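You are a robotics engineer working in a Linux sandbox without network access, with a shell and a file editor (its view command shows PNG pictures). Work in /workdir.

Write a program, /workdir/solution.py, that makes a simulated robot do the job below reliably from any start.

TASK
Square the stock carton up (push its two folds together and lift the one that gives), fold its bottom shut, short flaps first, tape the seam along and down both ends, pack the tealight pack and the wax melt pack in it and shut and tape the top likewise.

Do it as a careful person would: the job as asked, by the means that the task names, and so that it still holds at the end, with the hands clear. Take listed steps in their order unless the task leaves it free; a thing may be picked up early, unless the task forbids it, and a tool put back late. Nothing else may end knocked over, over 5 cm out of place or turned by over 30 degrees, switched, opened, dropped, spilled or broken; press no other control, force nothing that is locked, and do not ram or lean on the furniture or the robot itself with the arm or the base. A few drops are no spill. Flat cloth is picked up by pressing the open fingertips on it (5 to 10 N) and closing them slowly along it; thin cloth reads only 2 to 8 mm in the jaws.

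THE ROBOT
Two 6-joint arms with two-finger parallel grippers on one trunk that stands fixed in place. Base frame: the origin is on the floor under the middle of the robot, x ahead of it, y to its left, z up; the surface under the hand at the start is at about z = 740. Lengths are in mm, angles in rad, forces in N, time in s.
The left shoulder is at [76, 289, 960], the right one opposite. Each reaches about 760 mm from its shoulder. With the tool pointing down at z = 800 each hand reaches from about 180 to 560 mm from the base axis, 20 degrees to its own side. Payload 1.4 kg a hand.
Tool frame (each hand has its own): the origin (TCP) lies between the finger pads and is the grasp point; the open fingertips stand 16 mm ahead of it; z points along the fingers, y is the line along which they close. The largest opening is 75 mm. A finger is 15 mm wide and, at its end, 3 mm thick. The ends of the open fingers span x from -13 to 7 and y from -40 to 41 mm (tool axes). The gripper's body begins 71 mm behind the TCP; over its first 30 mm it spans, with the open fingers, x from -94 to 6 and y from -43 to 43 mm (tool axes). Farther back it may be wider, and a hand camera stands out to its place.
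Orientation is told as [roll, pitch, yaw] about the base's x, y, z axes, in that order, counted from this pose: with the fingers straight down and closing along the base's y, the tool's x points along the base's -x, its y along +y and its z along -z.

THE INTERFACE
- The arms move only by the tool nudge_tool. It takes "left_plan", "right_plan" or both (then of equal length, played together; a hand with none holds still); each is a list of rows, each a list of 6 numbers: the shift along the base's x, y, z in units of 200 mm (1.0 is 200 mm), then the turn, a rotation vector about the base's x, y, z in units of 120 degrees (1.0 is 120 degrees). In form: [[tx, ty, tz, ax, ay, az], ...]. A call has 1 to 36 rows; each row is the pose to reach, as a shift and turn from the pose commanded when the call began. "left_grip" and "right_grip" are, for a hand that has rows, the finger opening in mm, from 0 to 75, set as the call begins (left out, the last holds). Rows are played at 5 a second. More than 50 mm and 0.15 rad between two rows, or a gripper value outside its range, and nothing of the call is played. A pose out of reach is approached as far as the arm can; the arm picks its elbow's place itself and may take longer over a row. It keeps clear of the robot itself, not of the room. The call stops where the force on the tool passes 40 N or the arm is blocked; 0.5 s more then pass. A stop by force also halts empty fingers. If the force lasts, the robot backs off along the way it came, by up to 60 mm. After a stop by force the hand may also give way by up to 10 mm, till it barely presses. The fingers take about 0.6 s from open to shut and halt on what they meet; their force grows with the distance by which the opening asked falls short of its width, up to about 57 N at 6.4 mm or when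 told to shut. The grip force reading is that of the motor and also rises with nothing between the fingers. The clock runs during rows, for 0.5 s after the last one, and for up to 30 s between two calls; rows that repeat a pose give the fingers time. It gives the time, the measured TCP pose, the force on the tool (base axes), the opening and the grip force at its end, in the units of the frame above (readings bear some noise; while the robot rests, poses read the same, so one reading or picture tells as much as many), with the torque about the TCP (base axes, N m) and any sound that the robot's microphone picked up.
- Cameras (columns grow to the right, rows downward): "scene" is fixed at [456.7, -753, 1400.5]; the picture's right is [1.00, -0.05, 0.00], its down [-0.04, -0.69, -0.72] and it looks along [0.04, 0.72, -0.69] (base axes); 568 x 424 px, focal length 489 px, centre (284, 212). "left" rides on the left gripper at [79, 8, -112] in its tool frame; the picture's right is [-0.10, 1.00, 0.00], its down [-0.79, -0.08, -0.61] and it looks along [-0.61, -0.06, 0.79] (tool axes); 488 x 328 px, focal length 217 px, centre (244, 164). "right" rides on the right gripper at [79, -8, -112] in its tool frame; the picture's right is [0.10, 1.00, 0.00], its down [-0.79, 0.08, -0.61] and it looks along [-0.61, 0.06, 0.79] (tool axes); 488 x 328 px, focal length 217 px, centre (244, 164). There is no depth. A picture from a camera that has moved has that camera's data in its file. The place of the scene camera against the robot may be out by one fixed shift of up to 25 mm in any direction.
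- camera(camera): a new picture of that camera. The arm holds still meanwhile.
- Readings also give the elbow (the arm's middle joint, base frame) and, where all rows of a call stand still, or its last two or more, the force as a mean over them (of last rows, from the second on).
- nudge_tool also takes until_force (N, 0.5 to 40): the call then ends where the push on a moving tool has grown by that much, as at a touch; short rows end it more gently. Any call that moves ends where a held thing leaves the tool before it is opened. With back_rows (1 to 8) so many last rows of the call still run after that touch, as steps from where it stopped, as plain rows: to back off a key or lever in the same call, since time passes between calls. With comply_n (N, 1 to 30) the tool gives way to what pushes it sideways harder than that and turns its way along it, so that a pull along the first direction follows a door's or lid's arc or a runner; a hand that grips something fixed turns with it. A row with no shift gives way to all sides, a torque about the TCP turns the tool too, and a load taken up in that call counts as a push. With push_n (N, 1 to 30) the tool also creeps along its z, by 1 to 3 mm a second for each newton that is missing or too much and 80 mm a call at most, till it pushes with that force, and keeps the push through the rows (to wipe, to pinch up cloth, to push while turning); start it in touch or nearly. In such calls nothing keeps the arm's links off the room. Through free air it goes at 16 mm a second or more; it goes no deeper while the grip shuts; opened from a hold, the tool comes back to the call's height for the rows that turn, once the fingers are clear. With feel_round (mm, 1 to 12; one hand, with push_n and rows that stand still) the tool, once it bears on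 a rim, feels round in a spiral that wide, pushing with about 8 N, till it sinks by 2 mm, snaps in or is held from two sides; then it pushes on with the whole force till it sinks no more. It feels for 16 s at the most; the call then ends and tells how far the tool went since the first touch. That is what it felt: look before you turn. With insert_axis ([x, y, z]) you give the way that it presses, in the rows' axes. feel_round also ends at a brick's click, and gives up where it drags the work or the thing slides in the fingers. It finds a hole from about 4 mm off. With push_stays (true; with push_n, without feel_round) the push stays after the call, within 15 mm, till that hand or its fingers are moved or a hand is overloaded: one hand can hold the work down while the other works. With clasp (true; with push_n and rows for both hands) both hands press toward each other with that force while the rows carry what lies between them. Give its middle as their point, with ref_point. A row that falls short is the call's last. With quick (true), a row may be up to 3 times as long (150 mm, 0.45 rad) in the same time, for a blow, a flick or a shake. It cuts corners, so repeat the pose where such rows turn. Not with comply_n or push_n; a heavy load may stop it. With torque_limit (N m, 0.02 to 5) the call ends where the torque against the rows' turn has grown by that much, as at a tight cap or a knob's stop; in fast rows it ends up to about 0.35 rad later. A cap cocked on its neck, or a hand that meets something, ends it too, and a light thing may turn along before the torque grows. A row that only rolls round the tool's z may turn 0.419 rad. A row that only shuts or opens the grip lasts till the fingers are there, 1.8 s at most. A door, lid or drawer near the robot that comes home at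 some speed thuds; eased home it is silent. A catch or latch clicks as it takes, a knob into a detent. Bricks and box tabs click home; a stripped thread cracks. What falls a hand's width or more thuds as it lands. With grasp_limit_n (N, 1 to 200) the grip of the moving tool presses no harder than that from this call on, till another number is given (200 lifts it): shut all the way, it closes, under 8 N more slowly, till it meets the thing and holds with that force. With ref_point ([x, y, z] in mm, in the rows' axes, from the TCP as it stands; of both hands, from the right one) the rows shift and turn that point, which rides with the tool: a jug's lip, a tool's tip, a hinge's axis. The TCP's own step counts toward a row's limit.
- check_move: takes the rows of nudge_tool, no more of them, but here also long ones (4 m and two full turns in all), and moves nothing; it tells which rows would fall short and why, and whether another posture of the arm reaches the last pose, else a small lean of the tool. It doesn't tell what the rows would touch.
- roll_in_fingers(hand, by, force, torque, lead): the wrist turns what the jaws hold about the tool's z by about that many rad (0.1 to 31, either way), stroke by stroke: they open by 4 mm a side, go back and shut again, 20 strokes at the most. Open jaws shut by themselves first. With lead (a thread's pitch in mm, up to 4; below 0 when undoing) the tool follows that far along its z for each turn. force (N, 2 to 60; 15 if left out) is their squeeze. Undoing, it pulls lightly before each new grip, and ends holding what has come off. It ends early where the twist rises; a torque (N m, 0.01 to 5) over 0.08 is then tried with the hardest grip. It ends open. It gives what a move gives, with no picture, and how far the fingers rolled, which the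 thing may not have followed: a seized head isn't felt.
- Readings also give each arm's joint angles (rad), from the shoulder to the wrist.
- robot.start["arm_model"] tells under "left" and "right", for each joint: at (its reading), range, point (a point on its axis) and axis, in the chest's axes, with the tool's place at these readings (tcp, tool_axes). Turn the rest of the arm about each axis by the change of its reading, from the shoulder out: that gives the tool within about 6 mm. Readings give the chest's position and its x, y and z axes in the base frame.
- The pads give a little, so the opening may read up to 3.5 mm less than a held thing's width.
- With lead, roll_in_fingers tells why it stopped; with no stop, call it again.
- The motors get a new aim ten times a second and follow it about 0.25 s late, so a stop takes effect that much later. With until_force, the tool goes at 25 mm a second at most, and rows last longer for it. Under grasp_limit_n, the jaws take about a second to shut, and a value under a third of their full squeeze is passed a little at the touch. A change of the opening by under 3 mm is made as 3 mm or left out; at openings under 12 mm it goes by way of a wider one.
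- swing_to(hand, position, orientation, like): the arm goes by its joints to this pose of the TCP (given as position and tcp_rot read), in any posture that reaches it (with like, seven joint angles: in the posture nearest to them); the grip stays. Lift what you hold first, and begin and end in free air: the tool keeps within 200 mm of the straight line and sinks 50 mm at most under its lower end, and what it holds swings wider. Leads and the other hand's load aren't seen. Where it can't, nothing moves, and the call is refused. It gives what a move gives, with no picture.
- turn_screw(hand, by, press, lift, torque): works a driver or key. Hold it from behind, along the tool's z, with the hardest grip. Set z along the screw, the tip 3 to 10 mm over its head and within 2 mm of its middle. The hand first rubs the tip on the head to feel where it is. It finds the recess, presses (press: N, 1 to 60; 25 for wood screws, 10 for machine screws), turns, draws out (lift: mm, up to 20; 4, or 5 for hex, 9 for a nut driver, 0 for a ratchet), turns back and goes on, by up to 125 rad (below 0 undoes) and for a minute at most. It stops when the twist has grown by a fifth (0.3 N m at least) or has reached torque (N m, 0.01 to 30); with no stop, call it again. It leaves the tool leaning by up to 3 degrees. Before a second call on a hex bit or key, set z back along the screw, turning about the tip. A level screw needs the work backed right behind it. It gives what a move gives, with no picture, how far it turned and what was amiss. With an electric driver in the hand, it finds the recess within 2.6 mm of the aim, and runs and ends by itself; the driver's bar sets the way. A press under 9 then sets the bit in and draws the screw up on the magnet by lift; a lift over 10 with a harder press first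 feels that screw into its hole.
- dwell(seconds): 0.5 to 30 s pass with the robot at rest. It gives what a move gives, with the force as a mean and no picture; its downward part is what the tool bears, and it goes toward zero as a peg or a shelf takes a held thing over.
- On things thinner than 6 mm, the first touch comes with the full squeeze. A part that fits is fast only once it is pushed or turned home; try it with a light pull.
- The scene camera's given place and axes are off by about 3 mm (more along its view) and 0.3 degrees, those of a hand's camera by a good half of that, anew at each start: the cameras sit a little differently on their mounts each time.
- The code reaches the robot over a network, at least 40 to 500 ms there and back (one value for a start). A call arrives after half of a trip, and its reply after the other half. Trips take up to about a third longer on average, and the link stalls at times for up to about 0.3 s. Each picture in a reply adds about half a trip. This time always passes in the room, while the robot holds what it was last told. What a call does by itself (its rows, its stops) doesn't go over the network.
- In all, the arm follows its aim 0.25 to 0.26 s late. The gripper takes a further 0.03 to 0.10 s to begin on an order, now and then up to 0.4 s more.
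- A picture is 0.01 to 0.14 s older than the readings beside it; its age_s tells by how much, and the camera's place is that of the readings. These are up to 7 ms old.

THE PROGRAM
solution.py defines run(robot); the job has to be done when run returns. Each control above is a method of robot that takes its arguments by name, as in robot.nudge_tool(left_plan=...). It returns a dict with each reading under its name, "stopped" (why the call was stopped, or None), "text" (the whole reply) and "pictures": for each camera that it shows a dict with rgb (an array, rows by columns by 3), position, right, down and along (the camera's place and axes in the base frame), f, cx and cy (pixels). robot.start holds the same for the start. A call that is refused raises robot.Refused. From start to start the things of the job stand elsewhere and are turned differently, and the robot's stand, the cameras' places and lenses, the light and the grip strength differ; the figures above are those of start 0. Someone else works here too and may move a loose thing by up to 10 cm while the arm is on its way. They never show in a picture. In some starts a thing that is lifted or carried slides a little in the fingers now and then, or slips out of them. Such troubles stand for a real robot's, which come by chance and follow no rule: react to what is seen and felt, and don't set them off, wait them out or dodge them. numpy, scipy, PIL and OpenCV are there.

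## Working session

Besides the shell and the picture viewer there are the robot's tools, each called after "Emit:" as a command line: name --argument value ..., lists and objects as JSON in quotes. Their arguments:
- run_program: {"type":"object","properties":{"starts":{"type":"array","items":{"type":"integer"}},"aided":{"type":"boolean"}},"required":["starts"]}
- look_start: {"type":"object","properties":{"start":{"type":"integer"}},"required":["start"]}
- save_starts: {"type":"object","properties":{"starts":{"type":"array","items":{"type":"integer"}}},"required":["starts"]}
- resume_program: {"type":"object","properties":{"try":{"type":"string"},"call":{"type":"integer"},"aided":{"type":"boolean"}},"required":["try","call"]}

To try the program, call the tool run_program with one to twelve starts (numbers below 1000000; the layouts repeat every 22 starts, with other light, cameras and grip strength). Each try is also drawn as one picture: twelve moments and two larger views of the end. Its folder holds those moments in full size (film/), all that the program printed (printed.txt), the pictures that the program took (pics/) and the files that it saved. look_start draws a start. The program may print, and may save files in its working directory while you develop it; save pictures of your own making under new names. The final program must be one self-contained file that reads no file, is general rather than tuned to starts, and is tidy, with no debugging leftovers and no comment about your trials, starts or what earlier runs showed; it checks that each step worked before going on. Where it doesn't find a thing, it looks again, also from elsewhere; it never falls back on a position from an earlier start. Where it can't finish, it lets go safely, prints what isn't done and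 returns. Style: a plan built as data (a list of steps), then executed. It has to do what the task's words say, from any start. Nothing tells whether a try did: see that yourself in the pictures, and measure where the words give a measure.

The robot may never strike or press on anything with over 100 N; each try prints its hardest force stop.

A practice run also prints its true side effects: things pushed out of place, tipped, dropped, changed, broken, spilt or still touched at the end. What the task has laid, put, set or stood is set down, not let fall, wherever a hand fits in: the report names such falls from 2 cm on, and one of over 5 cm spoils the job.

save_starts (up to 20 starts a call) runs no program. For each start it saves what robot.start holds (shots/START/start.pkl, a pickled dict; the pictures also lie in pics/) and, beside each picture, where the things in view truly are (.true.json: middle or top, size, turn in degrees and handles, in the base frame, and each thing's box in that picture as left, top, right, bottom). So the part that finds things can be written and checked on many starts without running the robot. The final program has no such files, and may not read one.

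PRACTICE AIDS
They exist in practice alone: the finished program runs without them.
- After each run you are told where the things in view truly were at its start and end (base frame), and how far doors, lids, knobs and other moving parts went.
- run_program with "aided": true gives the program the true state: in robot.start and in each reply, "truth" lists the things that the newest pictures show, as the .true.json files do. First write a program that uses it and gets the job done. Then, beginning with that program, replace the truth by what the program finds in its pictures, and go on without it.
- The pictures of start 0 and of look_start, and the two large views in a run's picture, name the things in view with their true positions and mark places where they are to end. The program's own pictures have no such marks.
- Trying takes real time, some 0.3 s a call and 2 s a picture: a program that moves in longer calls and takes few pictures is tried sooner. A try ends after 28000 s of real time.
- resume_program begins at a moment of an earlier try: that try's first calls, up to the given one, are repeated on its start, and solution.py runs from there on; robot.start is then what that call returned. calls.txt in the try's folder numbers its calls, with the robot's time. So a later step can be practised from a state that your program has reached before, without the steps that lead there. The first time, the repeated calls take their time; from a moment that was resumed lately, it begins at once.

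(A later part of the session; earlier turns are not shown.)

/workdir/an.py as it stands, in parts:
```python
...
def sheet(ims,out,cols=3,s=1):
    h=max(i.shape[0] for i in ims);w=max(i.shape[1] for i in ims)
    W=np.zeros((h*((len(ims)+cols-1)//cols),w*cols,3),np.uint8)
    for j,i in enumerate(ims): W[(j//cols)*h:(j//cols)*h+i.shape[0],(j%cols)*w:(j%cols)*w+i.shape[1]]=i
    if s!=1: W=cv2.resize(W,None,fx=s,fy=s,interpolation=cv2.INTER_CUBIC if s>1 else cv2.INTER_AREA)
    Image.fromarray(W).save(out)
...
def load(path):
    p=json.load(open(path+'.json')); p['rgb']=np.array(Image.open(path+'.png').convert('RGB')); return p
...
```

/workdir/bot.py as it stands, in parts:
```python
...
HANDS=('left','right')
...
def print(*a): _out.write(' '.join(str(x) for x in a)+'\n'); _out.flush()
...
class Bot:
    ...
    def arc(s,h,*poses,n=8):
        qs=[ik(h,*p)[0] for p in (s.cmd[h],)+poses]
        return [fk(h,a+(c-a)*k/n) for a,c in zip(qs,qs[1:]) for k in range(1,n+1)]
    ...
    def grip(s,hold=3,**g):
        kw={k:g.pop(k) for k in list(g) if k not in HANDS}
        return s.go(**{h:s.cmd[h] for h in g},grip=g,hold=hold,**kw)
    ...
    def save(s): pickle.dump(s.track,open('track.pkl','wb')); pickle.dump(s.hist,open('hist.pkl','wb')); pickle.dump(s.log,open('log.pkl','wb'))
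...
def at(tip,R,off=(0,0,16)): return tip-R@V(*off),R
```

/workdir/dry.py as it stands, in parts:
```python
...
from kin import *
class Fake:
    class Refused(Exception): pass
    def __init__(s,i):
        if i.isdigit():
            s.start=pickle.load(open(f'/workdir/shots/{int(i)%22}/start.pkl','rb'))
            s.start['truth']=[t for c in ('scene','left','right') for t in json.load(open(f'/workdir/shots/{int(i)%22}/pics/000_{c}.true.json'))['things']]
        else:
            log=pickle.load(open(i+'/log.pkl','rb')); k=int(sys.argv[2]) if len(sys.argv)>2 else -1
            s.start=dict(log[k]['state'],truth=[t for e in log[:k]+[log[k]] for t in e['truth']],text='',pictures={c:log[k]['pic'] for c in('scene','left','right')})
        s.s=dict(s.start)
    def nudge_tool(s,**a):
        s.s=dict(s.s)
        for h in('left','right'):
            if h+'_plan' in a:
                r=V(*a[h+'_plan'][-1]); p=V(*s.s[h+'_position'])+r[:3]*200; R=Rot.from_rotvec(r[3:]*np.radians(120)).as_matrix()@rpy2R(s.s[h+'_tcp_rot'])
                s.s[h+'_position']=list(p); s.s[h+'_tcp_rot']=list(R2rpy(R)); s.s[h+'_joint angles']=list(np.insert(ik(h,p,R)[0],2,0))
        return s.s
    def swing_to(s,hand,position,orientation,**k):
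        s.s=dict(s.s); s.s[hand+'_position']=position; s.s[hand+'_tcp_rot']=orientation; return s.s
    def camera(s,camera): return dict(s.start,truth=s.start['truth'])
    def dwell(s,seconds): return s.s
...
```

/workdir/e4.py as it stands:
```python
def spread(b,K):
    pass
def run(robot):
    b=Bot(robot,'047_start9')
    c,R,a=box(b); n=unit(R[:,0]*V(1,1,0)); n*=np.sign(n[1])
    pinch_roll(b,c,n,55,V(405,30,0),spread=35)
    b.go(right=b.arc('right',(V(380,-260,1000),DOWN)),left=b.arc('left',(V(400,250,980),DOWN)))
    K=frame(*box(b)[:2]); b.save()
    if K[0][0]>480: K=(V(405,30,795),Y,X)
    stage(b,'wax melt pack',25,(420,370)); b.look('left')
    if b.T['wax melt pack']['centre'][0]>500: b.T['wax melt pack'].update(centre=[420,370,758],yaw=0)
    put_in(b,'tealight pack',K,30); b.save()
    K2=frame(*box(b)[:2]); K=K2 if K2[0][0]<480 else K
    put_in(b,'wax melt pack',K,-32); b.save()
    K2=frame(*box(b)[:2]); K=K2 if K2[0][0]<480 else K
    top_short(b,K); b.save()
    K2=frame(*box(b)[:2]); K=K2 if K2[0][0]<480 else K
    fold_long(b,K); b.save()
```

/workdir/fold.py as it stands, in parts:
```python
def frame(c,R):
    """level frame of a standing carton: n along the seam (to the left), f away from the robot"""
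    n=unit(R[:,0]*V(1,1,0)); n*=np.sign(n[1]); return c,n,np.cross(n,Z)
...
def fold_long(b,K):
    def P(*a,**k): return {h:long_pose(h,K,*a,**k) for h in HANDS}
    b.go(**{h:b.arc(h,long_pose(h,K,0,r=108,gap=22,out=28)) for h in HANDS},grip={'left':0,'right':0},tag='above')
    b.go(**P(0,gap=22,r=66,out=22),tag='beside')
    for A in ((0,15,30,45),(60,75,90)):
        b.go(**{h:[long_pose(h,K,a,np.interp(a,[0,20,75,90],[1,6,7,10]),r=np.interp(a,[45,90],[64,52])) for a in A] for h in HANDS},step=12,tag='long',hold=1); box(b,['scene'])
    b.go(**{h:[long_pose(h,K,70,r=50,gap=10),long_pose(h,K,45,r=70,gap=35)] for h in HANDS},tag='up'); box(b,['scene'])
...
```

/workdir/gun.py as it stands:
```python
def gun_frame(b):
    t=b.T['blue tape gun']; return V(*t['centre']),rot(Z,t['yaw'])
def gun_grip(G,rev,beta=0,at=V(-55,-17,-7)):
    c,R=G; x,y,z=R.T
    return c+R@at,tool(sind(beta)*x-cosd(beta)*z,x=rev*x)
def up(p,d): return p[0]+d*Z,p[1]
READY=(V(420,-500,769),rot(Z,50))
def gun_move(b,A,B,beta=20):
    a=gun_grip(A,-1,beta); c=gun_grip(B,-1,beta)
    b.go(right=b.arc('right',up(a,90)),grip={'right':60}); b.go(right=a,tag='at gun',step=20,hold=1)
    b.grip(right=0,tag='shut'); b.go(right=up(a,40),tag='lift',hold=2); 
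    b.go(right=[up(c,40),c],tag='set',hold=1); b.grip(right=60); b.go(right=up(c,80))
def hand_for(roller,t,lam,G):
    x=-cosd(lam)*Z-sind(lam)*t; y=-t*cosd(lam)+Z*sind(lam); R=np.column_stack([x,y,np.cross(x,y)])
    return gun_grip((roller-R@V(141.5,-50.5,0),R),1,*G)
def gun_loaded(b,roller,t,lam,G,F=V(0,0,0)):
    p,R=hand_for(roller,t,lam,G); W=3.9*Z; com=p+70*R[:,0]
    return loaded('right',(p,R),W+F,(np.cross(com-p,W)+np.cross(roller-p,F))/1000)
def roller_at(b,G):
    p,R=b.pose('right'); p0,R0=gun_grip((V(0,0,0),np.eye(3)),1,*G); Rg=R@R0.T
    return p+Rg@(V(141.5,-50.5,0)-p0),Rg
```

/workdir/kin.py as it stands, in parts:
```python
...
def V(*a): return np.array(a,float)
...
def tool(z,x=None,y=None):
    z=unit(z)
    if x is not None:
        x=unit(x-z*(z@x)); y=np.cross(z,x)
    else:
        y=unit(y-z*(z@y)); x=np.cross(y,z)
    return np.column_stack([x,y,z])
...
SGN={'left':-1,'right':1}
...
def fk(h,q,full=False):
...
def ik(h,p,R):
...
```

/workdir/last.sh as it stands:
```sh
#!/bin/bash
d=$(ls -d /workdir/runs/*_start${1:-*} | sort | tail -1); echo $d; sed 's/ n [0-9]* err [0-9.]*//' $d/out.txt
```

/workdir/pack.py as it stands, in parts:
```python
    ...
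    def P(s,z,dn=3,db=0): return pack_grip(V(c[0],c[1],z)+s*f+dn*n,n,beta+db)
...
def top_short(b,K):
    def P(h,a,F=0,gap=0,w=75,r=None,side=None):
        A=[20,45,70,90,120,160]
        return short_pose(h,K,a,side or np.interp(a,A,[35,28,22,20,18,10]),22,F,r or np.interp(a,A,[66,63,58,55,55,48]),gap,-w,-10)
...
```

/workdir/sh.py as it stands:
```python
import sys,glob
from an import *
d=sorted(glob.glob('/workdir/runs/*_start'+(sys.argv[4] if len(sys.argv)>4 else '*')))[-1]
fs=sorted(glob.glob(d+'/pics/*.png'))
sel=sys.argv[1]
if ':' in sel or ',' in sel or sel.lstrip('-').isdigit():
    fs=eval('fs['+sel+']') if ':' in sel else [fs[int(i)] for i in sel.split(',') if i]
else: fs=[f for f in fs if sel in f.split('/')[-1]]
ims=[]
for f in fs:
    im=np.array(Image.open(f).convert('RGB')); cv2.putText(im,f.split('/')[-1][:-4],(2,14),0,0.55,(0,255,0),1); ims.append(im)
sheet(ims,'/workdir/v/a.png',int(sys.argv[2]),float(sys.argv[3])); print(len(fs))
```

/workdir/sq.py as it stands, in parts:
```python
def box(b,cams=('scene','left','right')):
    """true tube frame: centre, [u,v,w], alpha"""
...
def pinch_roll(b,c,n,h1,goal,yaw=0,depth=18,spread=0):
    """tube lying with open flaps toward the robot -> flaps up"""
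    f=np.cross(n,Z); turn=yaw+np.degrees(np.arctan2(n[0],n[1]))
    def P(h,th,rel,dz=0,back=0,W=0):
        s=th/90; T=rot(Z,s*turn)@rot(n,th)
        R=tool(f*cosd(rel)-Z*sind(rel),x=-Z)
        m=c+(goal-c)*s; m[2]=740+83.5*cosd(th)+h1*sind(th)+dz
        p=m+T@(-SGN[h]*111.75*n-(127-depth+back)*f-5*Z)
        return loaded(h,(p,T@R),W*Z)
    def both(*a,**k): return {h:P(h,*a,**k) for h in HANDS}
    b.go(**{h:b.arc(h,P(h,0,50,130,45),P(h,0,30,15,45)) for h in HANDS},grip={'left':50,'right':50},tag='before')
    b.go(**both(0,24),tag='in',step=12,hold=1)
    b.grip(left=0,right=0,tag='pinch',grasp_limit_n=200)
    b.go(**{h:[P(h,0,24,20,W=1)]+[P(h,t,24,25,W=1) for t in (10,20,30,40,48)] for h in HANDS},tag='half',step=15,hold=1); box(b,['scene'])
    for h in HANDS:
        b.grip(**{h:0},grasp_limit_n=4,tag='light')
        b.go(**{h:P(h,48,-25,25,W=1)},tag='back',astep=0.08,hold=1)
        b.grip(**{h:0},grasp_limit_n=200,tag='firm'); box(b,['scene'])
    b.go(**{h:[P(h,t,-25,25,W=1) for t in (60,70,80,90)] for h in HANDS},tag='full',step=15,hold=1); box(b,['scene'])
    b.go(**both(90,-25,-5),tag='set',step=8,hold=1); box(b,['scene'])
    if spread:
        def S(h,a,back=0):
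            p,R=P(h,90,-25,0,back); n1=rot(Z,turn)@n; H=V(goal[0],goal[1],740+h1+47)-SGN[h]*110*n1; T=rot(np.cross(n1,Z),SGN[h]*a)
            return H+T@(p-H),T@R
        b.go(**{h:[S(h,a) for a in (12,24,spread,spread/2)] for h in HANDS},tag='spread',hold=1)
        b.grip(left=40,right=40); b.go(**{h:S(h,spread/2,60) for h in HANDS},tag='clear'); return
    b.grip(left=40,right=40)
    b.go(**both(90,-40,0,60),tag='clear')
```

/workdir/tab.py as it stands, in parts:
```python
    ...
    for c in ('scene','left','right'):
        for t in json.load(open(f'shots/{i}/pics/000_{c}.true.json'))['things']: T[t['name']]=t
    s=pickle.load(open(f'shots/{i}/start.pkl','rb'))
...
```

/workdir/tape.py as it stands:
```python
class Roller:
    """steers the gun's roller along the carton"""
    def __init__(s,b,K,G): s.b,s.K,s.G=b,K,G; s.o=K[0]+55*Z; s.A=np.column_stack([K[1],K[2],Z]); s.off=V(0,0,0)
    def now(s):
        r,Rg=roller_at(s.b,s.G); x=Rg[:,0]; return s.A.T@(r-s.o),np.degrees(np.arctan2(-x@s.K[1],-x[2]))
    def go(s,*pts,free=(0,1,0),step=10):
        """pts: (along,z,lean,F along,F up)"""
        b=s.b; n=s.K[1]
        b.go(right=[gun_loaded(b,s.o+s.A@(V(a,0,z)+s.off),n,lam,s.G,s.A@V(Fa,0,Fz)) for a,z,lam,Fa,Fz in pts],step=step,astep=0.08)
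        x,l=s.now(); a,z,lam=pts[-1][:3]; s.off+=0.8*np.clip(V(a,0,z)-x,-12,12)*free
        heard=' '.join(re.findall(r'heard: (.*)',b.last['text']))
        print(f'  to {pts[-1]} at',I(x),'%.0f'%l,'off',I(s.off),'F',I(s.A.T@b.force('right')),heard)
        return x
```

View /workdir/v/a.png

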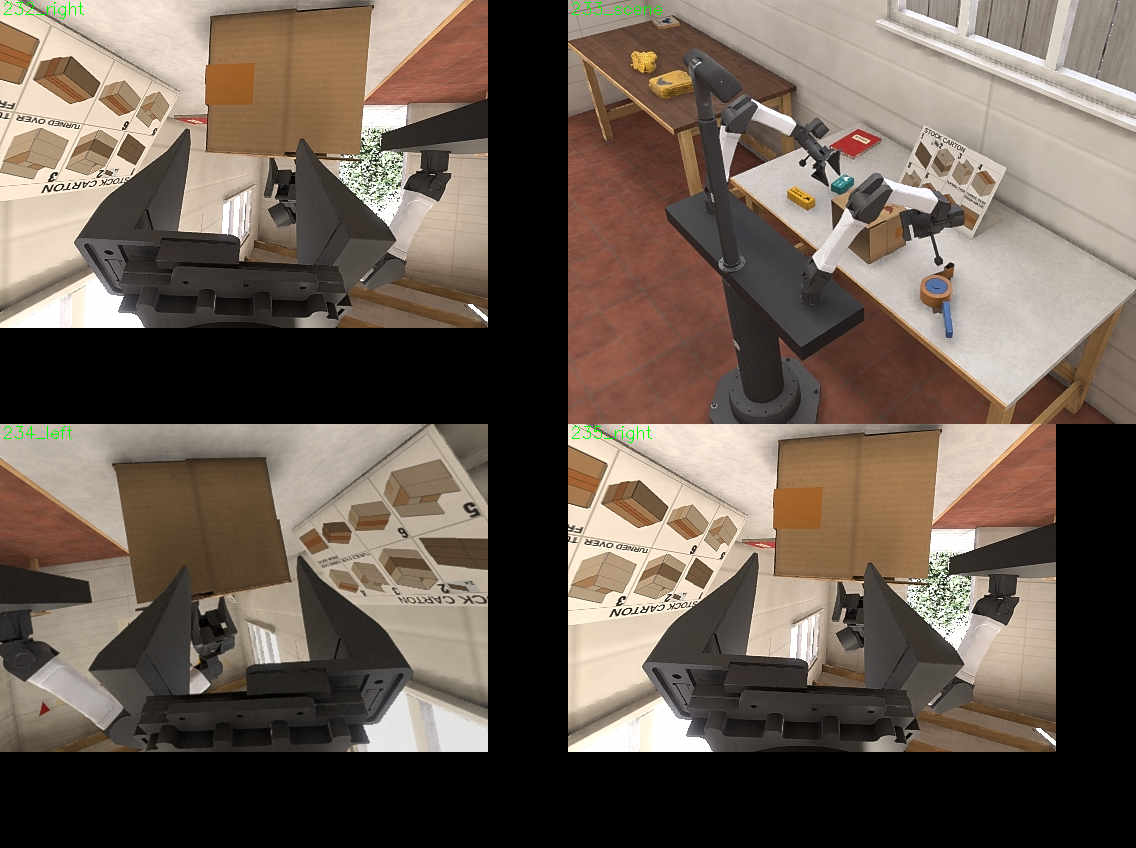

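```bash
cd /workdir && python3 - <<'E'
s=open('e4.py').read()
s=s.replace("    pinch_roll(b","    b.go(**{h:b.arc(h,up(b.cmd[h],70),(V(370,-100-SGN[h]*170,985),tool(V(1,0,-1.2),x=-Z))) for h in HANDS},tag='clear'); box(b)\n    pinch_roll(b")
s=s.replace("    if K[0][0]>480: K=(V(420,0,795),Y,X)\n","")
s=s.replace("K2=frame(*box(b)[:2]); K=K2 if K2[0][0]<480 else K","K=frame(*box(b)[:2]) if 'DRY' not in dir(robot) else K")
s=s.replace("    if K[0][0]>480: K=(V(405,30,795),Y,X)\n","    if 'DRY' in dir(robot): K=(V(405,30,795),Y,X)\n    elif K[0][0]>450: return\n")
open('e4.py','w').write(s)
s=open('sq.py').read()
s=s.replace("    b.grip(left=0,right=0,tag='pinch',grasp_limit_n=200)\n","    b.grip(left=0,right=0,tag='pinch',grasp_limit_n=200); box(b)\n")
open('sq.py','w').write(s)
s=open('dry.py').read()
s=s.replace("class Fake:\n","class Fake:\n    DRY=1\n")
open('dry.py','w').write(s)
E
./mk.sh sq.py fold.py gun.py tape.py clasp.py pack.py e4.py && python3 dry.py runs/047_start9
```

```text
dry ok
```

Emit:
resume_program --try "047_start9" --call 189 --aided true

```text
start 9: the program crashed; ended at 417 s after 70 calls; force stops 0; side effects: none; picture: runs/049_start9/film.png
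truly, at the start (base frame, mm): stock carton middle [473.0, -70.0, 742.0], turned -90.0 degrees; tealight pack middle [422.0, 255.0, 760.0], turned 95.0 degrees; stock carton inside top [428.0, -70.0, 823.0], turned -90.0 degrees; wax melt pack middle [617.0, 223.0, 758.0], turned -167.0 degrees; blue tape gun middle [502.0, -491.0, 769.0], turned 10.0 degrees; stock carton back bottom flap middle [382.0, -230.0, 751.0], turned to 0.0 degrees (shut 90.0, open 0.0); stock carton back wall middle [473.0, -230.0, 751.0], turned to 178.0 degrees (shut 90.0, open 0.0); stock carton back top flap middle [564.0, -230.0, 751.0], turned to 0.0 degrees (shut 90.0, open 0.0)
truly, at the end (base frame, mm): stock carton middle [502.0, -24.0, 792.0], turned -101.0 degrees; tealight pack middle [457.0, -16.0, 767.0], turned 76.0 degrees; stock carton inside top [422.0, -8.0, 748.0], turned -101.0 degrees; wax melt pack middle [426.0, 372.0, 758.0], turned 173.0 degrees; stock carton left top flap middle [443.0, 105.0, 879.0], turned to -8.8 degrees (shut 90.0, open 0.0); stock carton right top flap middle [399.0, -128.0, 879.0], turned to -10.0 degrees (shut 90.0, open 0.0); stock carton front top flap middle [501.0, -24.0, 884.0], turned to 0.7 degrees (shut 90.0, open 0.0); stock carton left wall middle [442.0, 99.0, 792.0], turned to 87.7 degrees (shut 90.0, open 0.0); stock carton back top flap middle [341.0, 1.0, 884.0], turned to 1.1 degrees (shut 90.0, open 0.0); stock carton left bottom flap middle [436.0, 58.0, 746.0], turned to 89.9 degrees (shut 90.0, open 0.0); stock carton right wall middle [400.0, -121.0, 792.0], turned to 87.7 degrees (shut 90.0, open 0.0); stock carton back wall middle [340.0, 1.0, 792.0], turned to 92.3 degrees (shut 90.0, open 0.0); stock carton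 front bottom flap middle [462.0, -16.0, 742.0], turned to 90.2 degrees (shut 90.0, open 0.0); stock carton back bottom flap middle [380.0, -7.0, 742.0], turned to 90.1 degrees (shut 90.0, open 0.0); stock carton right bottom flap middle [406.0, -81.0, 746.0], turned to 89.9 degrees (shut 90.0, open 0.0); blue tape gun middle [431.0, -510.0, 769.0], turned 48.0 degrees
truly, parts that move: stock carton back bottom flap turns from 90 (shut) to 0 (open) degrees: 0 at the start, 0 to 90.4 on the way, 90.1 at the end; stock carton back wall turns from 90 (shut) to 0 (open) degrees: 178 at the start, 92.2 to 178 on the way, 92.3 at the end; stock carton back top flap turns from 90 (shut) to 0 (open) degrees: 0 at the start, 0 to 1.4 on the way, 1.1 at the end; stock carton left wall turns from 90 (shut) to 0 (open) degrees: 87.8 at the start, 87.7 to 87.8 on the way, 87.7 at the end; stock carton left top flap turns from 90 (shut) to 0 (open) degrees: 0.9 at the start, -23.2 to 2.3 on the way, -8.8 at the end; stock carton right wall turns from 90 (shut) to 0 (open) degrees: 87.8 at the start, 87.7 to 87.8 on the way, 87.7 at the end; stock carton right top flap turns from 90 (shut) to 0 (open) degrees: 0.1 at the start, -16.6 to 3.4 on the way, -10 at the end; stock carton front top flap turns from 90 (shut) to 0 (open) degrees: -0.6 at the start, -0.6 to 6.8 on the way, 0.7 at the end
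Traceback (most recent call last):
  File "solution.py", line 441, in run
    put_in(b,'wax melt pack',K,-32); b.save()
    ~~~~~~^^^^^^^^^^^^^^^^^^^^^^^^^
  File "solution.py", line 411, in put_in
    b.go(left=b.arc('left',P(0,965,230,10),P(0,965,20,12)),tag='over'); b.look('left','scene')
    ~~~~^^^^^^^^^^^^^^^^^^^^^^^^^^^^^^^^^^^^^^^^^^^^^^^^^^^^^^^^^^^^^^
  File "solution.py", line 123, in go
    s.show('REACH'); s.save(); raise RuntimeError('reach')
                               ^^^^^^^^^^^^^^^^^^^^^^^^^^^
RuntimeError: reach
```

```bash
cd /workdir && ./last.sh | cut -c1-170 | grep -v -e '^\[light' -e '^\[back' -e '^\[firm' -e '^\[lift' -e settled
```

```text
/workdir/runs/049_start9
resume 305.8 306.3
  box (516,-103,823) u (-4,-100,0) v (-100,4,0) a 87.8 bb=90 fb=90
[clear] t=312.2 | L (371,71,984) e(1,1,-0) F(4,-2,1) w75 | R (371,-270,992) e(1,0,7) F(5,-0,3) w75
  box (516,-103,823) u (-4,-100,0) v (-100,4,0) a 87.8 bb=90 fb=90 lb=91 rb=93
[before] t=316.5 | L (368,14,833) e(1,-1,-0) F(2,-2,1) w50 | R (360,-208,842) e(2,0,8) F(0,-2,4) w50
[in] t=318.1 | L (412,14,820) e(0,0,2) F(-4,2,1) w50 | R (406,-209,826) e(3,1,7) F(-2,0,4) w50
[pinch] t=319.9 | L (418,10,827) e(7,-4,8) F(-2,2,2) w3 | R (406,-210,824) e(3,-1,6) F(-3,-0,1) w2
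  box (548,-106,829) u (-1,-100,-4) v (-100,2,-2) a 87.8 bb=90 fb=90 lb=91 rb=93 rt=3
[half] t=323.8 | L (390,77,946) e(6,-3,4) F(-3,3,-1) w2 | R (373,-146,944) e(-6,-5,2) F(-7,-2,-4) w2
  box (475,-40,844) u (-6,-100,-3) v (-70,2,72) a 87.8 bb=90 fb=90 lb=90 rb=92
  box (473,-30,849) u (-3,-100,-7) v (-69,-3,72) a 87.8 bb=90 fb=90 lb=90 rb=92
[stopped stopped in row 9 (right hand): the held thing left the tool; the commanded pose is now the measured one] t=334.1 | R (383,-141,951) e(2,-0,5) F(0,-1,-1) w0
  box (480,-26,847) u (1,-99,-11) v (-70,-9,71) a 87.8 bb=90 fb=90 lb=90 rb=92
[full] t=338.1 | L (404,139,929) e(1,-1,-3) F(-5,1,-2) w2 | R (402,-80,932) e(0,1,0) F(-6,-3,-3) w0
  box (403,27,796) u (-9,-100,-0) v (-3,-0,100) a 87.8 bb=90 fb=90 lb=90 rb=91
[set] t=340.0 | L (410,139,924) e(9,-3,25) F(0,-1,16) w2 | R (404,-77,905) e(4,5,6) F(0,1,4) w0
  box (405,26,793) u (-9,-100,-0) v (-0,0,100) a 87.8 bb=90 fb=90 lb=90 rb=91 rt=-4
[spread] t=342.8 | L (417,151,923) e(17,-9,22) F(-5,2,3) w2 | R (402,-93,908) e(2,8,8) F(-4,-1,0) w0
[clear] t=345.8 | L (400,166,960) e(-0,-13,2) F(-4,-4,-4) w41 | R (399,-105,962) e(-1,14,4) F(-1,4,-3) w40
  box (409,-6,793) u (-17,-99,0) v (-0,0,100) a 87.7 bb=90 fb=90 lb=90 lt=-9 rb=90 rt=-10
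[shut] t=360.8 | L (617,222,765) e(0,3,-3) F(7,-1,0) w54
[down] t=365.7 | L (426,372,768) e(6,2,7) F(-2,-0,10) w54
[shut] t=381.6 | L (401,261,763) e(-3,-0,-7) F(1,-1,-0) w46
  !! out of reach over left 2 of 16 14 [0.67, 0.82, 0.71, 1.56, 1.47, -1.06] [0.73, 0.87, 0.63, 1.58, 1.47, -1.01]
[over] t=386.8 | L (410,18,960) e(-2,4,-5) F(-7,7,-4) w46
  !! out of reach in left 4 of 8 0 [0.75, 0.9, 0.64, 1.56, 1.51, -0.99] [0.82, 1.07, 0.54, 1.58, 1.64, -0.92]
[in] t=389.3 | L (406,-5,816) e(-3,-2,-5) F(3,-1,0) w46
[down] t=392.6 | L (448,-13,784) e(10,-5,15) F(-7,8,4) w45
     > the left forearm leant on something, up to 8 N
[open] t=394.1 | L (448,-13,784) e(10,-5,15) F(-5,4,5) w56
     > the left forearm leant on something, up to 10 N
  !! out of reach out left 2 of 12 8 [0.82, 1.07, 0.54, 1.58, 1.64, -0.92] [0.79, 0.98, 0.64, 1.54, 1.58, -0.95]
[out] t=397.1 | L (412,13,947) e(1,-0,-8) F(3,-2,0) w56
     > the left forearm leant on something, up to 7 N
[('tealight pack', [457.0, -16.0, 767.0], 76.0, 0), ('wax melt pack', [426.0, 372.0, 758.0], 177.0, 0)]
  box (421,-11,793) u (-19,-98,0) v (-0,0,100) a 87.7 bb=90 fb=90 lb=90 lt=-9 rb=90 rt=-10
[shut] t=410.1 | L (424,370,763) e(-0,1,-4) F(3,0,0) w54
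[stopped stopped in row 4 (left hand): the held thing left the tool; the commanded pose is now the measured one] t=412.8 | L (429,373,802) e(3,1,-0) F(-2,-0,0) w28
  !! out of reach over left 6 of 24 18 [0.44, 0.76, 0.79, 1.56, 1.48, -1.32] [0.72, 1.07, 0.24, 1.77, 1.47, -1.04]
[REACH] t=417.4 | L (471,136,972) e(47,127,8) F(-2,1,-1) w0
     > left hand out of reach, approached as far as the arm can: row 20 (row 20: joint 4 at its end (1 is at the shoulder); short by 27.0 mm and 0.0 rad)
```

```bash
cd /workdir && ls runs/049_start9/pics/*.png | sed 's/.*\///' | tr '\n' ' '; python3 sh.py 7,8,9,19,20,21 3 0.85
```

```text
233_right.png 234_scene.png 235_left.png 236_right.png 238_scene.png 239_left.png 240_right.png 244_scene.png 245_left.png 246_right.png 248_scene.png 252_scene.png 256_scene.png 258_scene.png 260_scene.png 265_scene.png 266_left.png 267_right.png 278_left.png 287_left.png 288_scene.png 292_left.png 295_left.png 296_scene.png 297_left.png 298_right.png 6
```

View /workdir/v/a.png

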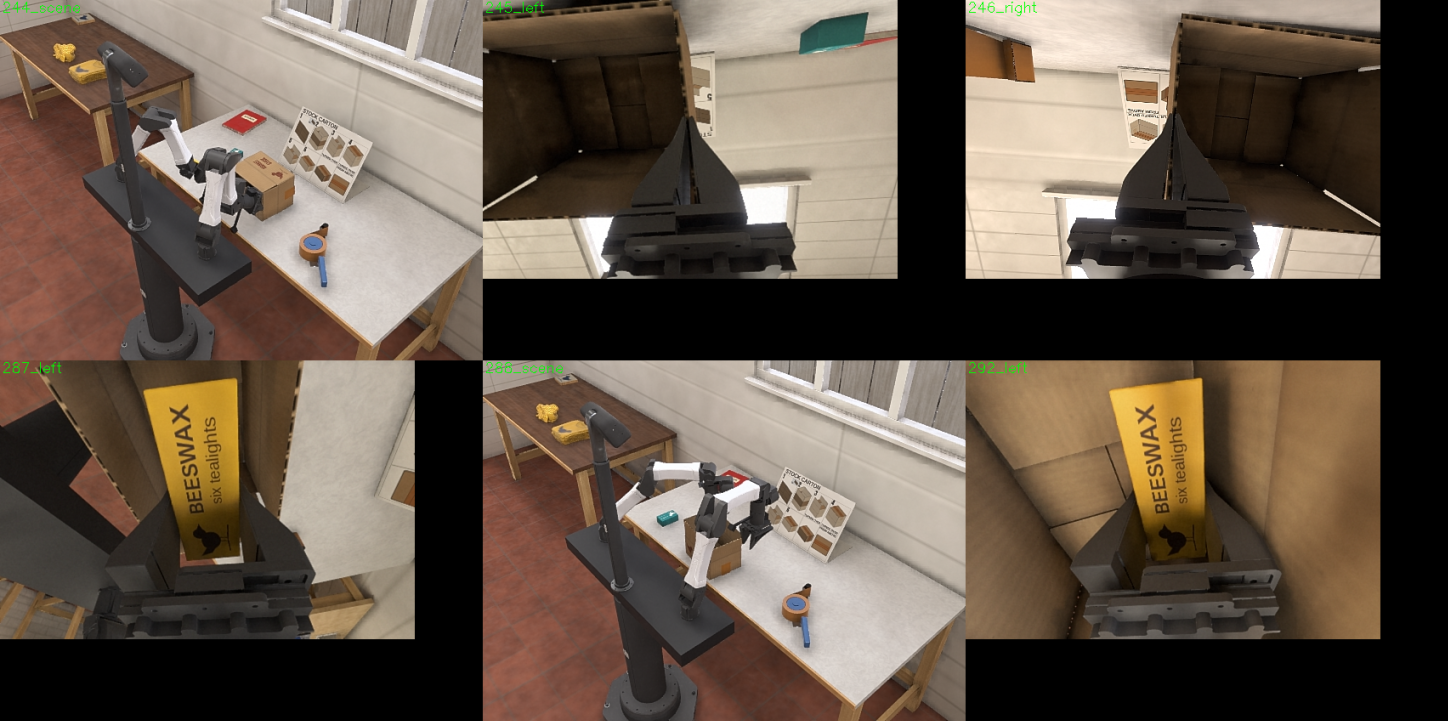

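```bash
cd /workdir && cat > /tmp/r.py <<'E'
import sys; sys.path.insert(0,'/workdir')
from kin import *
def sind(a): return np.sin(np.radians(a))
def cosd(a): return np.cos(np.radians(a))
np.set_printoptions(precision=2,suppress=True,linewidth=200)
for cy in (-100,-40):
 for x in (410,450,490):
  for rel in (0,8,15,24):
    R=tool(X*cosd(rel)-Z*sind(rel),x=-Z); o=''
    for h in ('left','right'):
        for dx in (0,-45):
            q,m=ik(h,V(x+dx,cy-SGN[h]*112,818),R); P=fk(h,q,True)[2]
            o+=f' | {m:.2f} P3 {P[3][0]:.0f},{P[3][2]:.0f}'
    print(cy,x,rel,o)
E
python3 /tmp/r.py; cat coll.py | head -40
```

```text
-100 410 0  | -0.15 P3 204,862 | -0.23 P3 167,862 | -0.79 P3 177,862 | -1.08 P3 136,862
-100 410 8  | 0.24 P3 212,903 | 0.24 P3 174,907 | -0.44 P3 185,896 | -0.72 P3 144,897
-100 410 15  | 0.57 P3 222,935 | 0.52 P3 185,940 | -0.09 P3 196,925 | -0.29 P3 154,926
-100 410 24  | 0.72 P3 240,970 | 0.63 P3 203,975 | 0.25 P3 214,958 | 0.08 P3 172,959
-100 450 0  | -0.06 P3 238,862 | -0.16 P3 200,862 | -0.58 P3 215,862 | -0.82 P3 172,862
-100 450 8  | 0.28 P3 246,901 | 0.24 P3 208,903 | -0.26 P3 223,896 | -0.47 P3 180,896
-100 450 15  | 0.58 P3 257,932 | 0.57 P3 218,936 | 0.06 P3 234,924 | -0.11 P3 191,925
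-100 450 24  | 0.78 P3 275,967 | 0.71 P3 236,971 | 0.40 P3 253,958 | 0.23 P3 210,958
-100 490 0  | 0.03 P3 274,862 | -0.08 P3 234,862 | -0.40 P3 254,862 | -0.60 P3 210,862
-100 490 8  | 0.34 P3 282,900 | 0.28 P3 242,901 | -0.10 P3 262,896 | -0.28 P3 218,896
-100 490 15  | 0.62 P3 293,930 | 0.58 P3 253,933 | 0.18 P3 273,924 | 0.04 P3 229,924
-100 490 24  | 0.85 P3 311,965 | 0.78 P3 271,968 | 0.54 P3 292,957 | 0.38 P3 248,958
-40 410 0  | -0.34 P3 197,862 | -0.45 P3 160,862 | -0.60 P3 186,862 | -0.80 P3 148,862
-40 410 8  | 0.04 P3 205,901 | -0.01 P3 168,904 | -0.25 P3 194,898 | -0.39 P3 155,899
-40 410 15  | 0.36 P3 215,932 | 0.36 P3 178,935 | 0.09 P3 204,927 | 0.00 P3 165,929
-40 410 24  | 0.60 P3 233,966 | 0.49 P3 195,970 | 0.37 P3 222,961 | 0.23 P3 183,964
-40 450 0  | -0.23 P3 232,862 | -0.35 P3 193,862 | -0.44 P3 222,862 | -0.62 P3 182,862
-40 450 8  | 0.10 P3 240,899 | 0.03 P3 201,901 | -0.12 P3 230,897 | -0.26 P3 189,898
-40 450 15  | 0.40 P3 250,929 | 0.36 P3 211,932 | 0.18 P3 241,926 | 0.08 P3 200,927
-40 450 24  | 0.72 P3 269,964 | 0.59 P3 229,967 | 0.51 P3 259,960 | 0.35 P3 218,961
-40 490 0  | -0.12 P3 268,862 | -0.24 P3 227,862 | -0.30 P3 259,862 | -0.46 P3 217,862
-40 490 8  | 0.18 P3 276,898 | 0.09 P3 235,899 | 0.00 P3 267,897 | -0.13 P3 225,897
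-40 490 15  | 0.46 P3 286,928 | 0.40 P3 246,930 | 0.28 P3 278,925 | 0.17 P3 236,926
-40 490 24  | 0.81 P3 305,962 | 0.71 P3 264,964 | 0.63 P3 297,959 | 0.49 P3 254,960
from kin import *
def sind(a): return np.sin(np.radians(a))
def cosd(a): return np.cos(np.radians(a))
def seg(a,b,n): return np.linspace(V(*a),V(*b),n)
def parts(h,pose,w):
    p,R=pose; P={}
    poly=[(5,16),(-7,16),(-30,-18),(-55,-45),(-92,-65),(-92,-78),(7,-78),(5,16)]
    e=np.vstack([seg(a,b,8) for a,b in zip(poly,poly[1:])]); th=np.interp(e[:,1],[-70,16],[26,3])
    for nm,s in(('f+',1),('f-',-1)):
        q=np.vstack([np.c_[e[:,0],s*(w/2+k*th),e[:,1]] for k in(0,1)]); P[nm]=(q[q[:,2]<0]@R.T+p,0); P['t'+nm[1]]=(q[q[:,2]>=0]@R.T+p,0)
    P['body']=(np.array([(x,y,z) for x in np.linspace(-94,6,6) for y in np.linspace(-43,43,7) for z in(-71,-86,-101)])@R.T+p,0)
    cy=8*-SGN[h]
    P['rod']=(seg((-20,0,-115),(85,cy,-118),15)@R.T+p,6); P['cam']=(V(85,cy,-118)[None]@R.T+p,17)
    P['wrist']=(seg((-44,0,-110),(-44,0,-166),4)@R.T+p,32)
    _,_,J,_=fk(h,ik(h,p,R)[0],True); P['motor']=(seg(J[3],J[4],4),38); P['forearm']=(seg(J[2],J[3],14),28)
    return P
def plates(K,fl,low=131):
    """upper flaps: fl=(left,right,near,far) angles"""
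    c,n,f=K; B={}
    for nm,o,t,half,hh,a in(('L',n*110,f,77,47,fl[0]),('R',-n*110,f,77,47,fl[1]),('N',-f*80,n,109,51,fl[2]),('F',f*80,n,109,51,fl[3])):
        m=unit(o); d=cosd(a)*Z-sind(a)*m; e=cosd(a)*m+sind(a)*Z
        B[nm]=(c+o+hh*Z+40*d+1.75*e,np.column_stack([d,t,e]),V(40,half,1.75))
        B[nm.lower()]=(c+o+1.75*m+(hh-low)/2*Z,np.column_stack([Z,t,m]),V((hh+low)/2,half+5,1.75))
    return B
def dist(P,B,lim=25):
    o={}
    for a,(q,r) in P.items():
        for k,(c,R,s) in B.items():
            d=np.abs((q-c)@R)-s; d=(np.linalg.norm(np.maximum(d,0),axis=1)+np.minimum(d.max(1),0)).min()-r
            if d<lim: o[a+':'+k]=int(round(d))
    return o
def report(tag,h,pose,w,K,fl,low=131): print(tag,'m %.2f'%ik(h,*pose)[1],dist(parts(h,pose,w),plates(K,fl,low)))
def apart(A,B):
    return min((np.linalg.norm(q[:,None]-p[None],axis=2).min()-r-s,a,b) for a,(q,r) in A.items() for b,(p,s) in B.items())
```

```bash
cd /workdir
grep -n -E ' 39[6-8]\.' runs/049_start9/calls.txt; cat > e4.py <<'E'
def run(robot):
    b=Bot(robot,'049_start9')
    K=frame(*box(b)[:2])
    top_short(b,K); b.save()
    K=frame(*box(b)[:2]) if 'DRY' not in dir(robot) else K
    fold_long(b,K); box(b); b.save()
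E
./mk.sh sq.py fold.py gun.py tape.py clasp.py pack.py e4.py && python3 dry.py runs/049_start9
```

```text
248:248 397.1 s nudge_tool
249:249 397.2 s camera
250:250 397.4 s camera
251:251 397.5 s camera
252:252 397.7 s camera
dry ok
```

Emit:
resume_program --try "049_start9" --call 252 --aided true

```text
start 9: the program ran to its end; ended at 429 s after 30 calls; force stops 1, the hardest at 67 N; side effects: wk carton back top is still touched; picture: runs/050_start9/film.png
truly, at the start (base frame, mm): stock carton middle [473.0, -70.0, 742.0], turned -90.0 degrees; tealight pack middle [422.0, 255.0, 760.0], turned 95.0 degrees; stock carton inside top [428.0, -70.0, 823.0], turned -90.0 degrees; wax melt pack middle [617.0, 223.0, 758.0], turned -167.0 degrees; blue tape gun middle [502.0, -491.0, 769.0], turned 10.0 degrees; stock carton back bottom flap middle [382.0, -230.0, 751.0], turned to 0.0 degrees (shut 90.0, open 0.0); stock carton back wall middle [473.0, -230.0, 751.0], turned to 178.0 degrees (shut 90.0, open 0.0); stock carton back top flap middle [564.0, -230.0, 751.0], turned to 0.0 degrees (shut 90.0, open 0.0)
truly, at the end (base frame, mm): stock carton middle [333.0, 93.0, 798.0], turned -90.0 degrees; tealight pack middle [400.0, 262.0, 760.0], turned 117.0 degrees; wax melt pack middle [424.0, 371.0, 758.0], turned 176.0 degrees; stock carton front top flap middle [321.0, 93.0, 888.0], turned to 1.4 degrees (shut 90.0, open 0.0); stock carton left top flap middle [242.0, 186.0, 872.0], turned to 22.4 degrees (shut 90.0, open 0.0); stock carton right top flap middle [242.0, -31.0, 874.0], turned to -12.3 degrees (shut 90.0, open 0.0); stock carton left wall middle [251.0, 202.0, 788.0], turned to 87.8 degrees (shut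 90.0, open 0.0); stock carton right wall middle [251.0, -22.0, 788.0], turned to 87.8 degrees (shut 90.0, open 0.0); stock carton back top flap middle [161.0, 87.0, 869.0], turned to 1.7 degrees (shut 90.0, open 0.0); stock carton left bottom flap middle [258.0, 161.0, 742.0], turned to 89.9 degrees (shut 90.0, open 0.0)
truly, parts that move: stock carton back bottom flap turns from 90 (shut) to 0 (open) degrees: 0 at the start, 0 to 90.4 on the way, 90.3 at the end; stock carton back wall turns from 90 (shut) to 0 (open) degrees: 178 at the start, 92.2 to 178 on the way, 92.2 at the end; stock carton back top flap turns from 90 (shut) to 0 (open) degrees: 0 at the start, 0 to 1.9 on the way, 1.7 at the end; stock carton left wall turns from 90 (shut) to 0 (open) degrees: 87.8 at the start, 87.8 to 87.8 on the way, 87.8 at the end; stock carton left top flap turns from 90 (shut) to 0 (open) degrees: 0.9 at the start, -20.7 to 38.2 on the way, 22.4 at the end; stock carton right wall turns from 90 (shut) to 0 (open) degrees: 87.8 at the start, 87.8 to 87.8 on the way, 87.8 at the end; stock carton right top flap turns from 90 (shut) to 0 (open) degrees: 0.1 at the start, -16.1 to 3.4 on the way, -12.3 at the end; stock carton front top flap turns from 90 (shut) to 0 (open) degrees: -0.6 at the start, -0.6 to 1.8 on the way, 1.4 at the end
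```

```bash
cd /workdir && ./last.sh | cut -c1-170
```

```text
/workdir/runs/050_start9
resume 397.1 397.4
  box (355,27,793) u (26,-97,0) v (0,0,100) a 87.8 bb=90 fb=90 lb=90 lt=22 rb=90 rt=-10
[above] t=403.3 | L (357,399,973) e(70,177,38) F(4,3,2) w75 | R (391,-175,935) e(-3,2,0) F(6,-0,1) w75
[beside] t=404.3 | L (361,384,930) e(70,179,42) F(-0,2,3) w75 | R (386,-158,892) e(-3,2,3) F(0,-2,2) w75
[fold] t=407.6 | L (379,296,915) e(72,177,46) F(2,3,2) w75 | R (348,-72,865) e(-4,2,0) F(-2,-2,1) w75
  box (335,87,793) u (17,-99,0) v (-0,0,100) a 87.8 bb=90 fb=90 lb=90 lt=22 rb=90 rt=-8
[fold] t=410.1 | L (360,320,843) e(69,177,40) F(-2,-1,2) w75 | R (349,-93,806) e(-6,2,2) F(0,-0,2) w75
  box (335,87,793) u (16,-99,0) v (-0,0,100) a 87.8 bb=90 fb=90 lb=90 lt=22 rb=90 rt=-8
[135] t=411.7 | L (360,324,837) e(69,177,41) F(1,2,1) w57 | R (351,-100,797) e(-8,-1,-1) F(-3,-2,1) w55
  box (335,87,793) u (16,-99,0) v (-0,0,100) a 87.8 bb=90 fb=90 lb=90 lt=22 rb=90 rt=-8
[off] t=415.4 | L (360,366,969) e(64,176,38) F(-2,-4,-3) w75 | R (383,-143,931) e(-2,1,0) F(-2,1,-2) w75
  box (332,91,793) u (15,-99,0) v (-0,0,100) a 87.8 bb=90 fb=90 lb=90 lt=22 rb=90 rt=-8
  box (332,91,793) u (15,-99,0) v (-0,0,100) a 87.8 bb=90 fb=90 lb=90 lt=22 rb=90 rt=-8
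[above] t=419.2 | L (293,247,1006) e(72,178,44) F(1,2,0) w33 | R (431,83,965) e(-1,2,3) F(-7,-7,-2) w0
[beside] t=420.3 | L (290,246,960) e(70,178,39) F(2,2,3) w18 | R (433,84,925) e(-1,3,4) F(-8,-5,0) w0
[long] t=423.5 | L (365,267,932) e(70,172,42) F(-2,-1,-1) w0 | R (336,60,880) e(5,5,8) F(5,3,1) w0
  box (271,90,789) u (0,-100,-0) v (-33,-0,94) a 87.8 lb=90 lt=22 rt=-8
[long] t=426.5 | L (329,292,853) e(71,178,42) F(1,-1,2) w0 | R (339,45,819) e(2,9,10) F(2,2,3) w0
  box (251,90,789) u (-0,-100,-0) v (-11,-0,99) a 87.8 lb=90 lt=22 rt=-15
[up] t=428.2 | L (339,252,973) e(72,177,42) F(0,-0,-3) w0 | R (384,77,936) e(-5,3,3) F(-2,-0,-2) w0
  box (251,90,788) u (0,-100,-0) v (-12,-0,99) a 87.8 lb=90 lt=22 rt=-12
  box (251,90,788) u (0,-100,-0) v (-12,-0,99) a 87.8 lb=90 lt=22 rt=-12
```

```bash
cd /workdir
python3 - <<'E'
from an import *
ims=[np.array(Image.open(f'shots/{i}/pics/000_{"left" if i%2 else "right"}.png').convert('RGB')) for i in range(20)]
for i,m in enumerate(ims): cv2.putText(m,str(i),(4,30),0,1,(0,255,0),2)
sheet(ims,'v/a.png',4,0.75)
E
```

```text
(no output)
```

View /workdir/v/a.png

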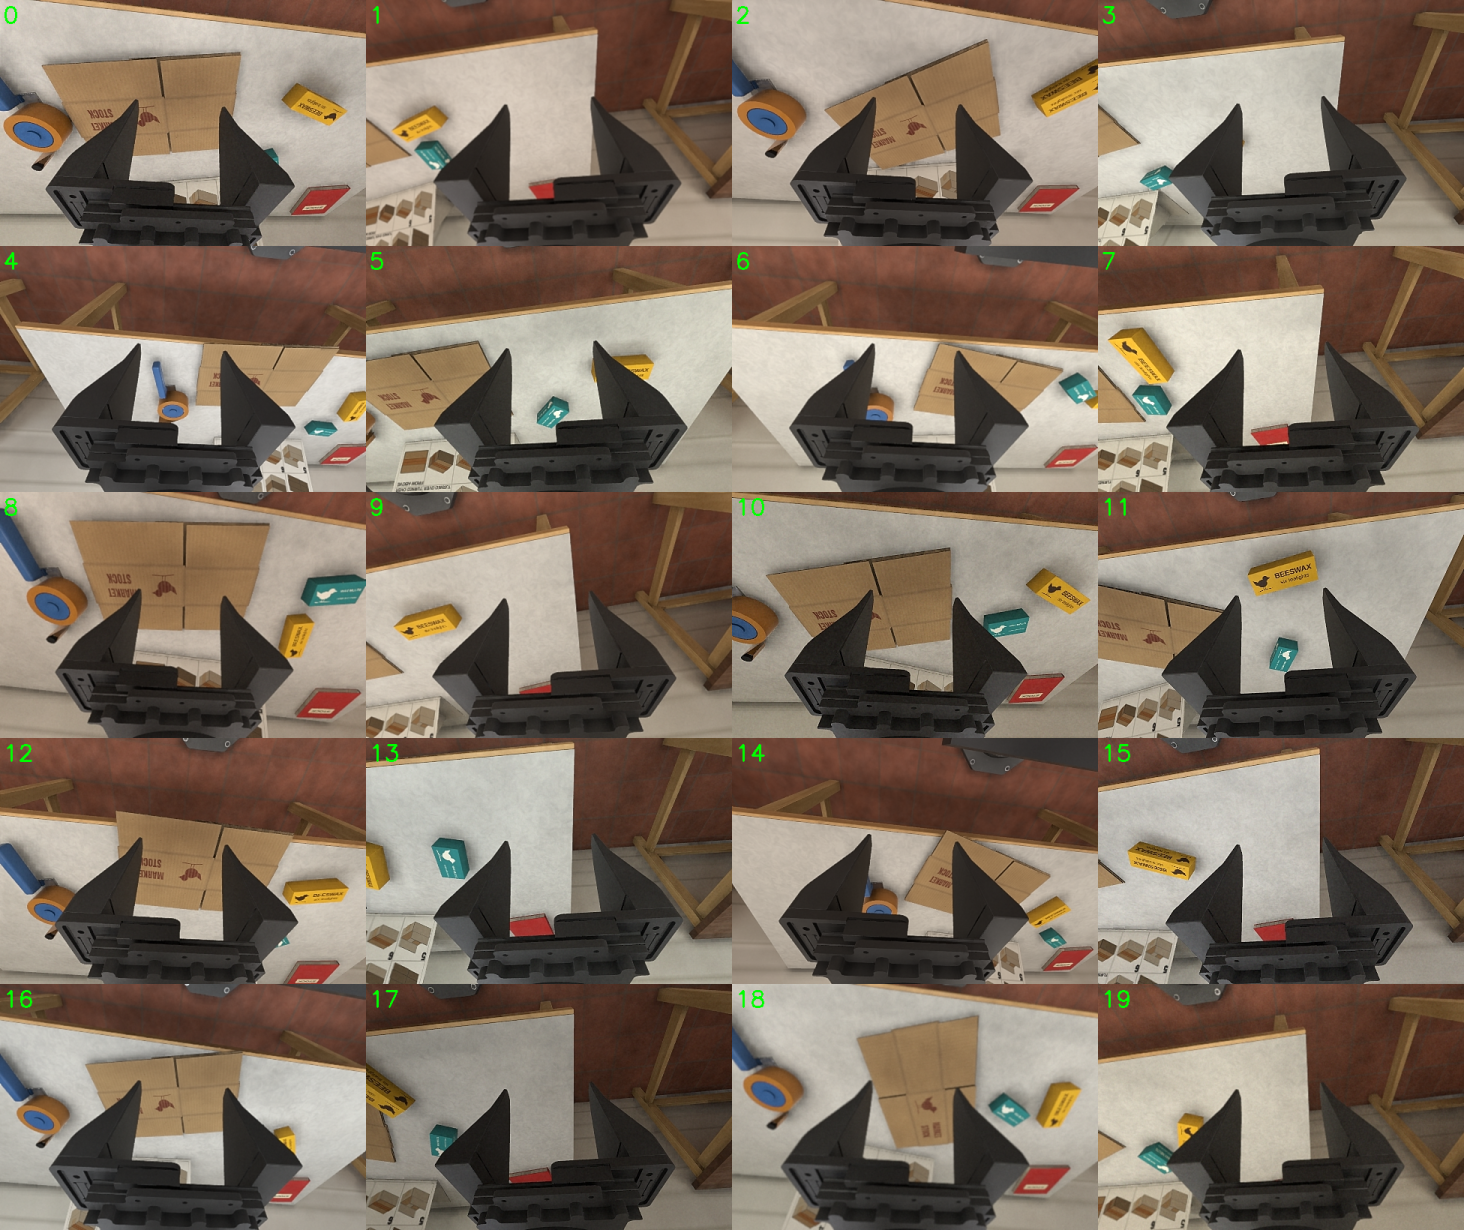

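```bash
cd /workdir && python3 - <<'E'
from an import *
import glob
# colour statistics after white balance on the table
def wb(rgb):
    im=cv2.GaussianBlur(rgb.astype(np.float32),(0,0),0.8)+4
    L=np.log(im); a=L[...,0]-L[...,1]; b=L[...,1]-L[...,2]; g=im[...,1]
    pale=(abs(a)<0.16)&(abs(b)<0.22)&(g>0.6*np.percentile(g,95))
    return a-np.median(a[pale]),b-np.median(b[pale]),g/np.median(g[pale]),(np.median(a[pale]),np.median(b[pale]),np.median(g[pale]))
H=np.zeros((300,300,3))
o=''
for i in range(22):
  for c in ('left','right'):
    p=load(f'shots/{i}/pics/000_{c}'); a,b,g,w=wb(p['rgb']); o+='(%.2f %.2f %.0f) '%w
    ix=np.clip(((a+1.2)*120).astype(int),0,299); iy=np.clip(((2.0-b)*110).astype(int),0,299)
    np.add.at(H,(iy,ix),1)
print(o)
H=np.log1p(H); H=(255*H/H.max()).astype(np.uint8); H=cv2.resize(H,None,fx=2.5,fy=2.5,interpolation=0)
for a in np.arange(-1,1.3,0.2): cv2.putText(H,'%.1f'%a,(int((a+1.2)*300)-10,740),0,0.4,(0,255,0)); cv2.line(H,(int((a+1.2)*300),0),(int((a+1.2)*300),725),(0,60,0))
for b in np.arange(-0.6,2,0.2): cv2.putText(H,'%.1f'%b,(0,int((2-b)*275)),0,0.4,(0,255,0)); cv2.line(H,(25,int((2-b)*275)),(750,int((2-b)*275)),(0,60,0))
Image.fromarray(H).save('v/a.png')
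print(json.load(open('shots/3/pics/000_left.json')))
E
```

```text
(0.04 0.05 178) (0.04 0.06 188) (0.07 0.08 191) (0.03 0.06 206) (0.05 0.06 206) (0.06 0.07 179) (0.02 0.06 207) (0.04 0.08 189) (0.03 0.03 192) (0.02 0.04 201) (0.01 0.08 199) (0.04 0.06 173) (0.07 0.08 200) (0.03 0.07 210) (0.03 0.08 211) (0.08 0.09 176) (0.05 0.08 183) (0.07 0.09 170) (0.05 0.07 195) (0.07 0.07 206) (0.03 0.08 181) (0.04 0.08 161) (0.03 0.06 176) (0.02 0.06 175) (0.04 0.08 198) (0.04 0.07 187) (-0.00 0.04 197) (0.05 0.06 190) (0.01 0.03 196) (0.06 0.08 180) (0.02 0.04 194) (0.01 0.03 243) (0.03 0.05 218) (0.01 0.03 193) (0.03 0.06 146) (0.07 0.08 199) (0.02 0.06 182) (0.03 0.06 183) (0.04 0.10 195) (0.06 0.08 171) (0.04 0.07 195) (0.03 0.07 170) (0.01 0.06 195) (0.04 0.07 195) 
{'position': [225.1, 557.8, 1068.1], 'right': [0.0936, 0.9955, 0.0142], 'down': [0.7866, -0.0827, 0.6119], 'along': [0.6103, -0.0461, -0.7908], 'f': 216.6, 'cx': 244.0, 'cy': 164.0, 'age_s': 0.092}
```

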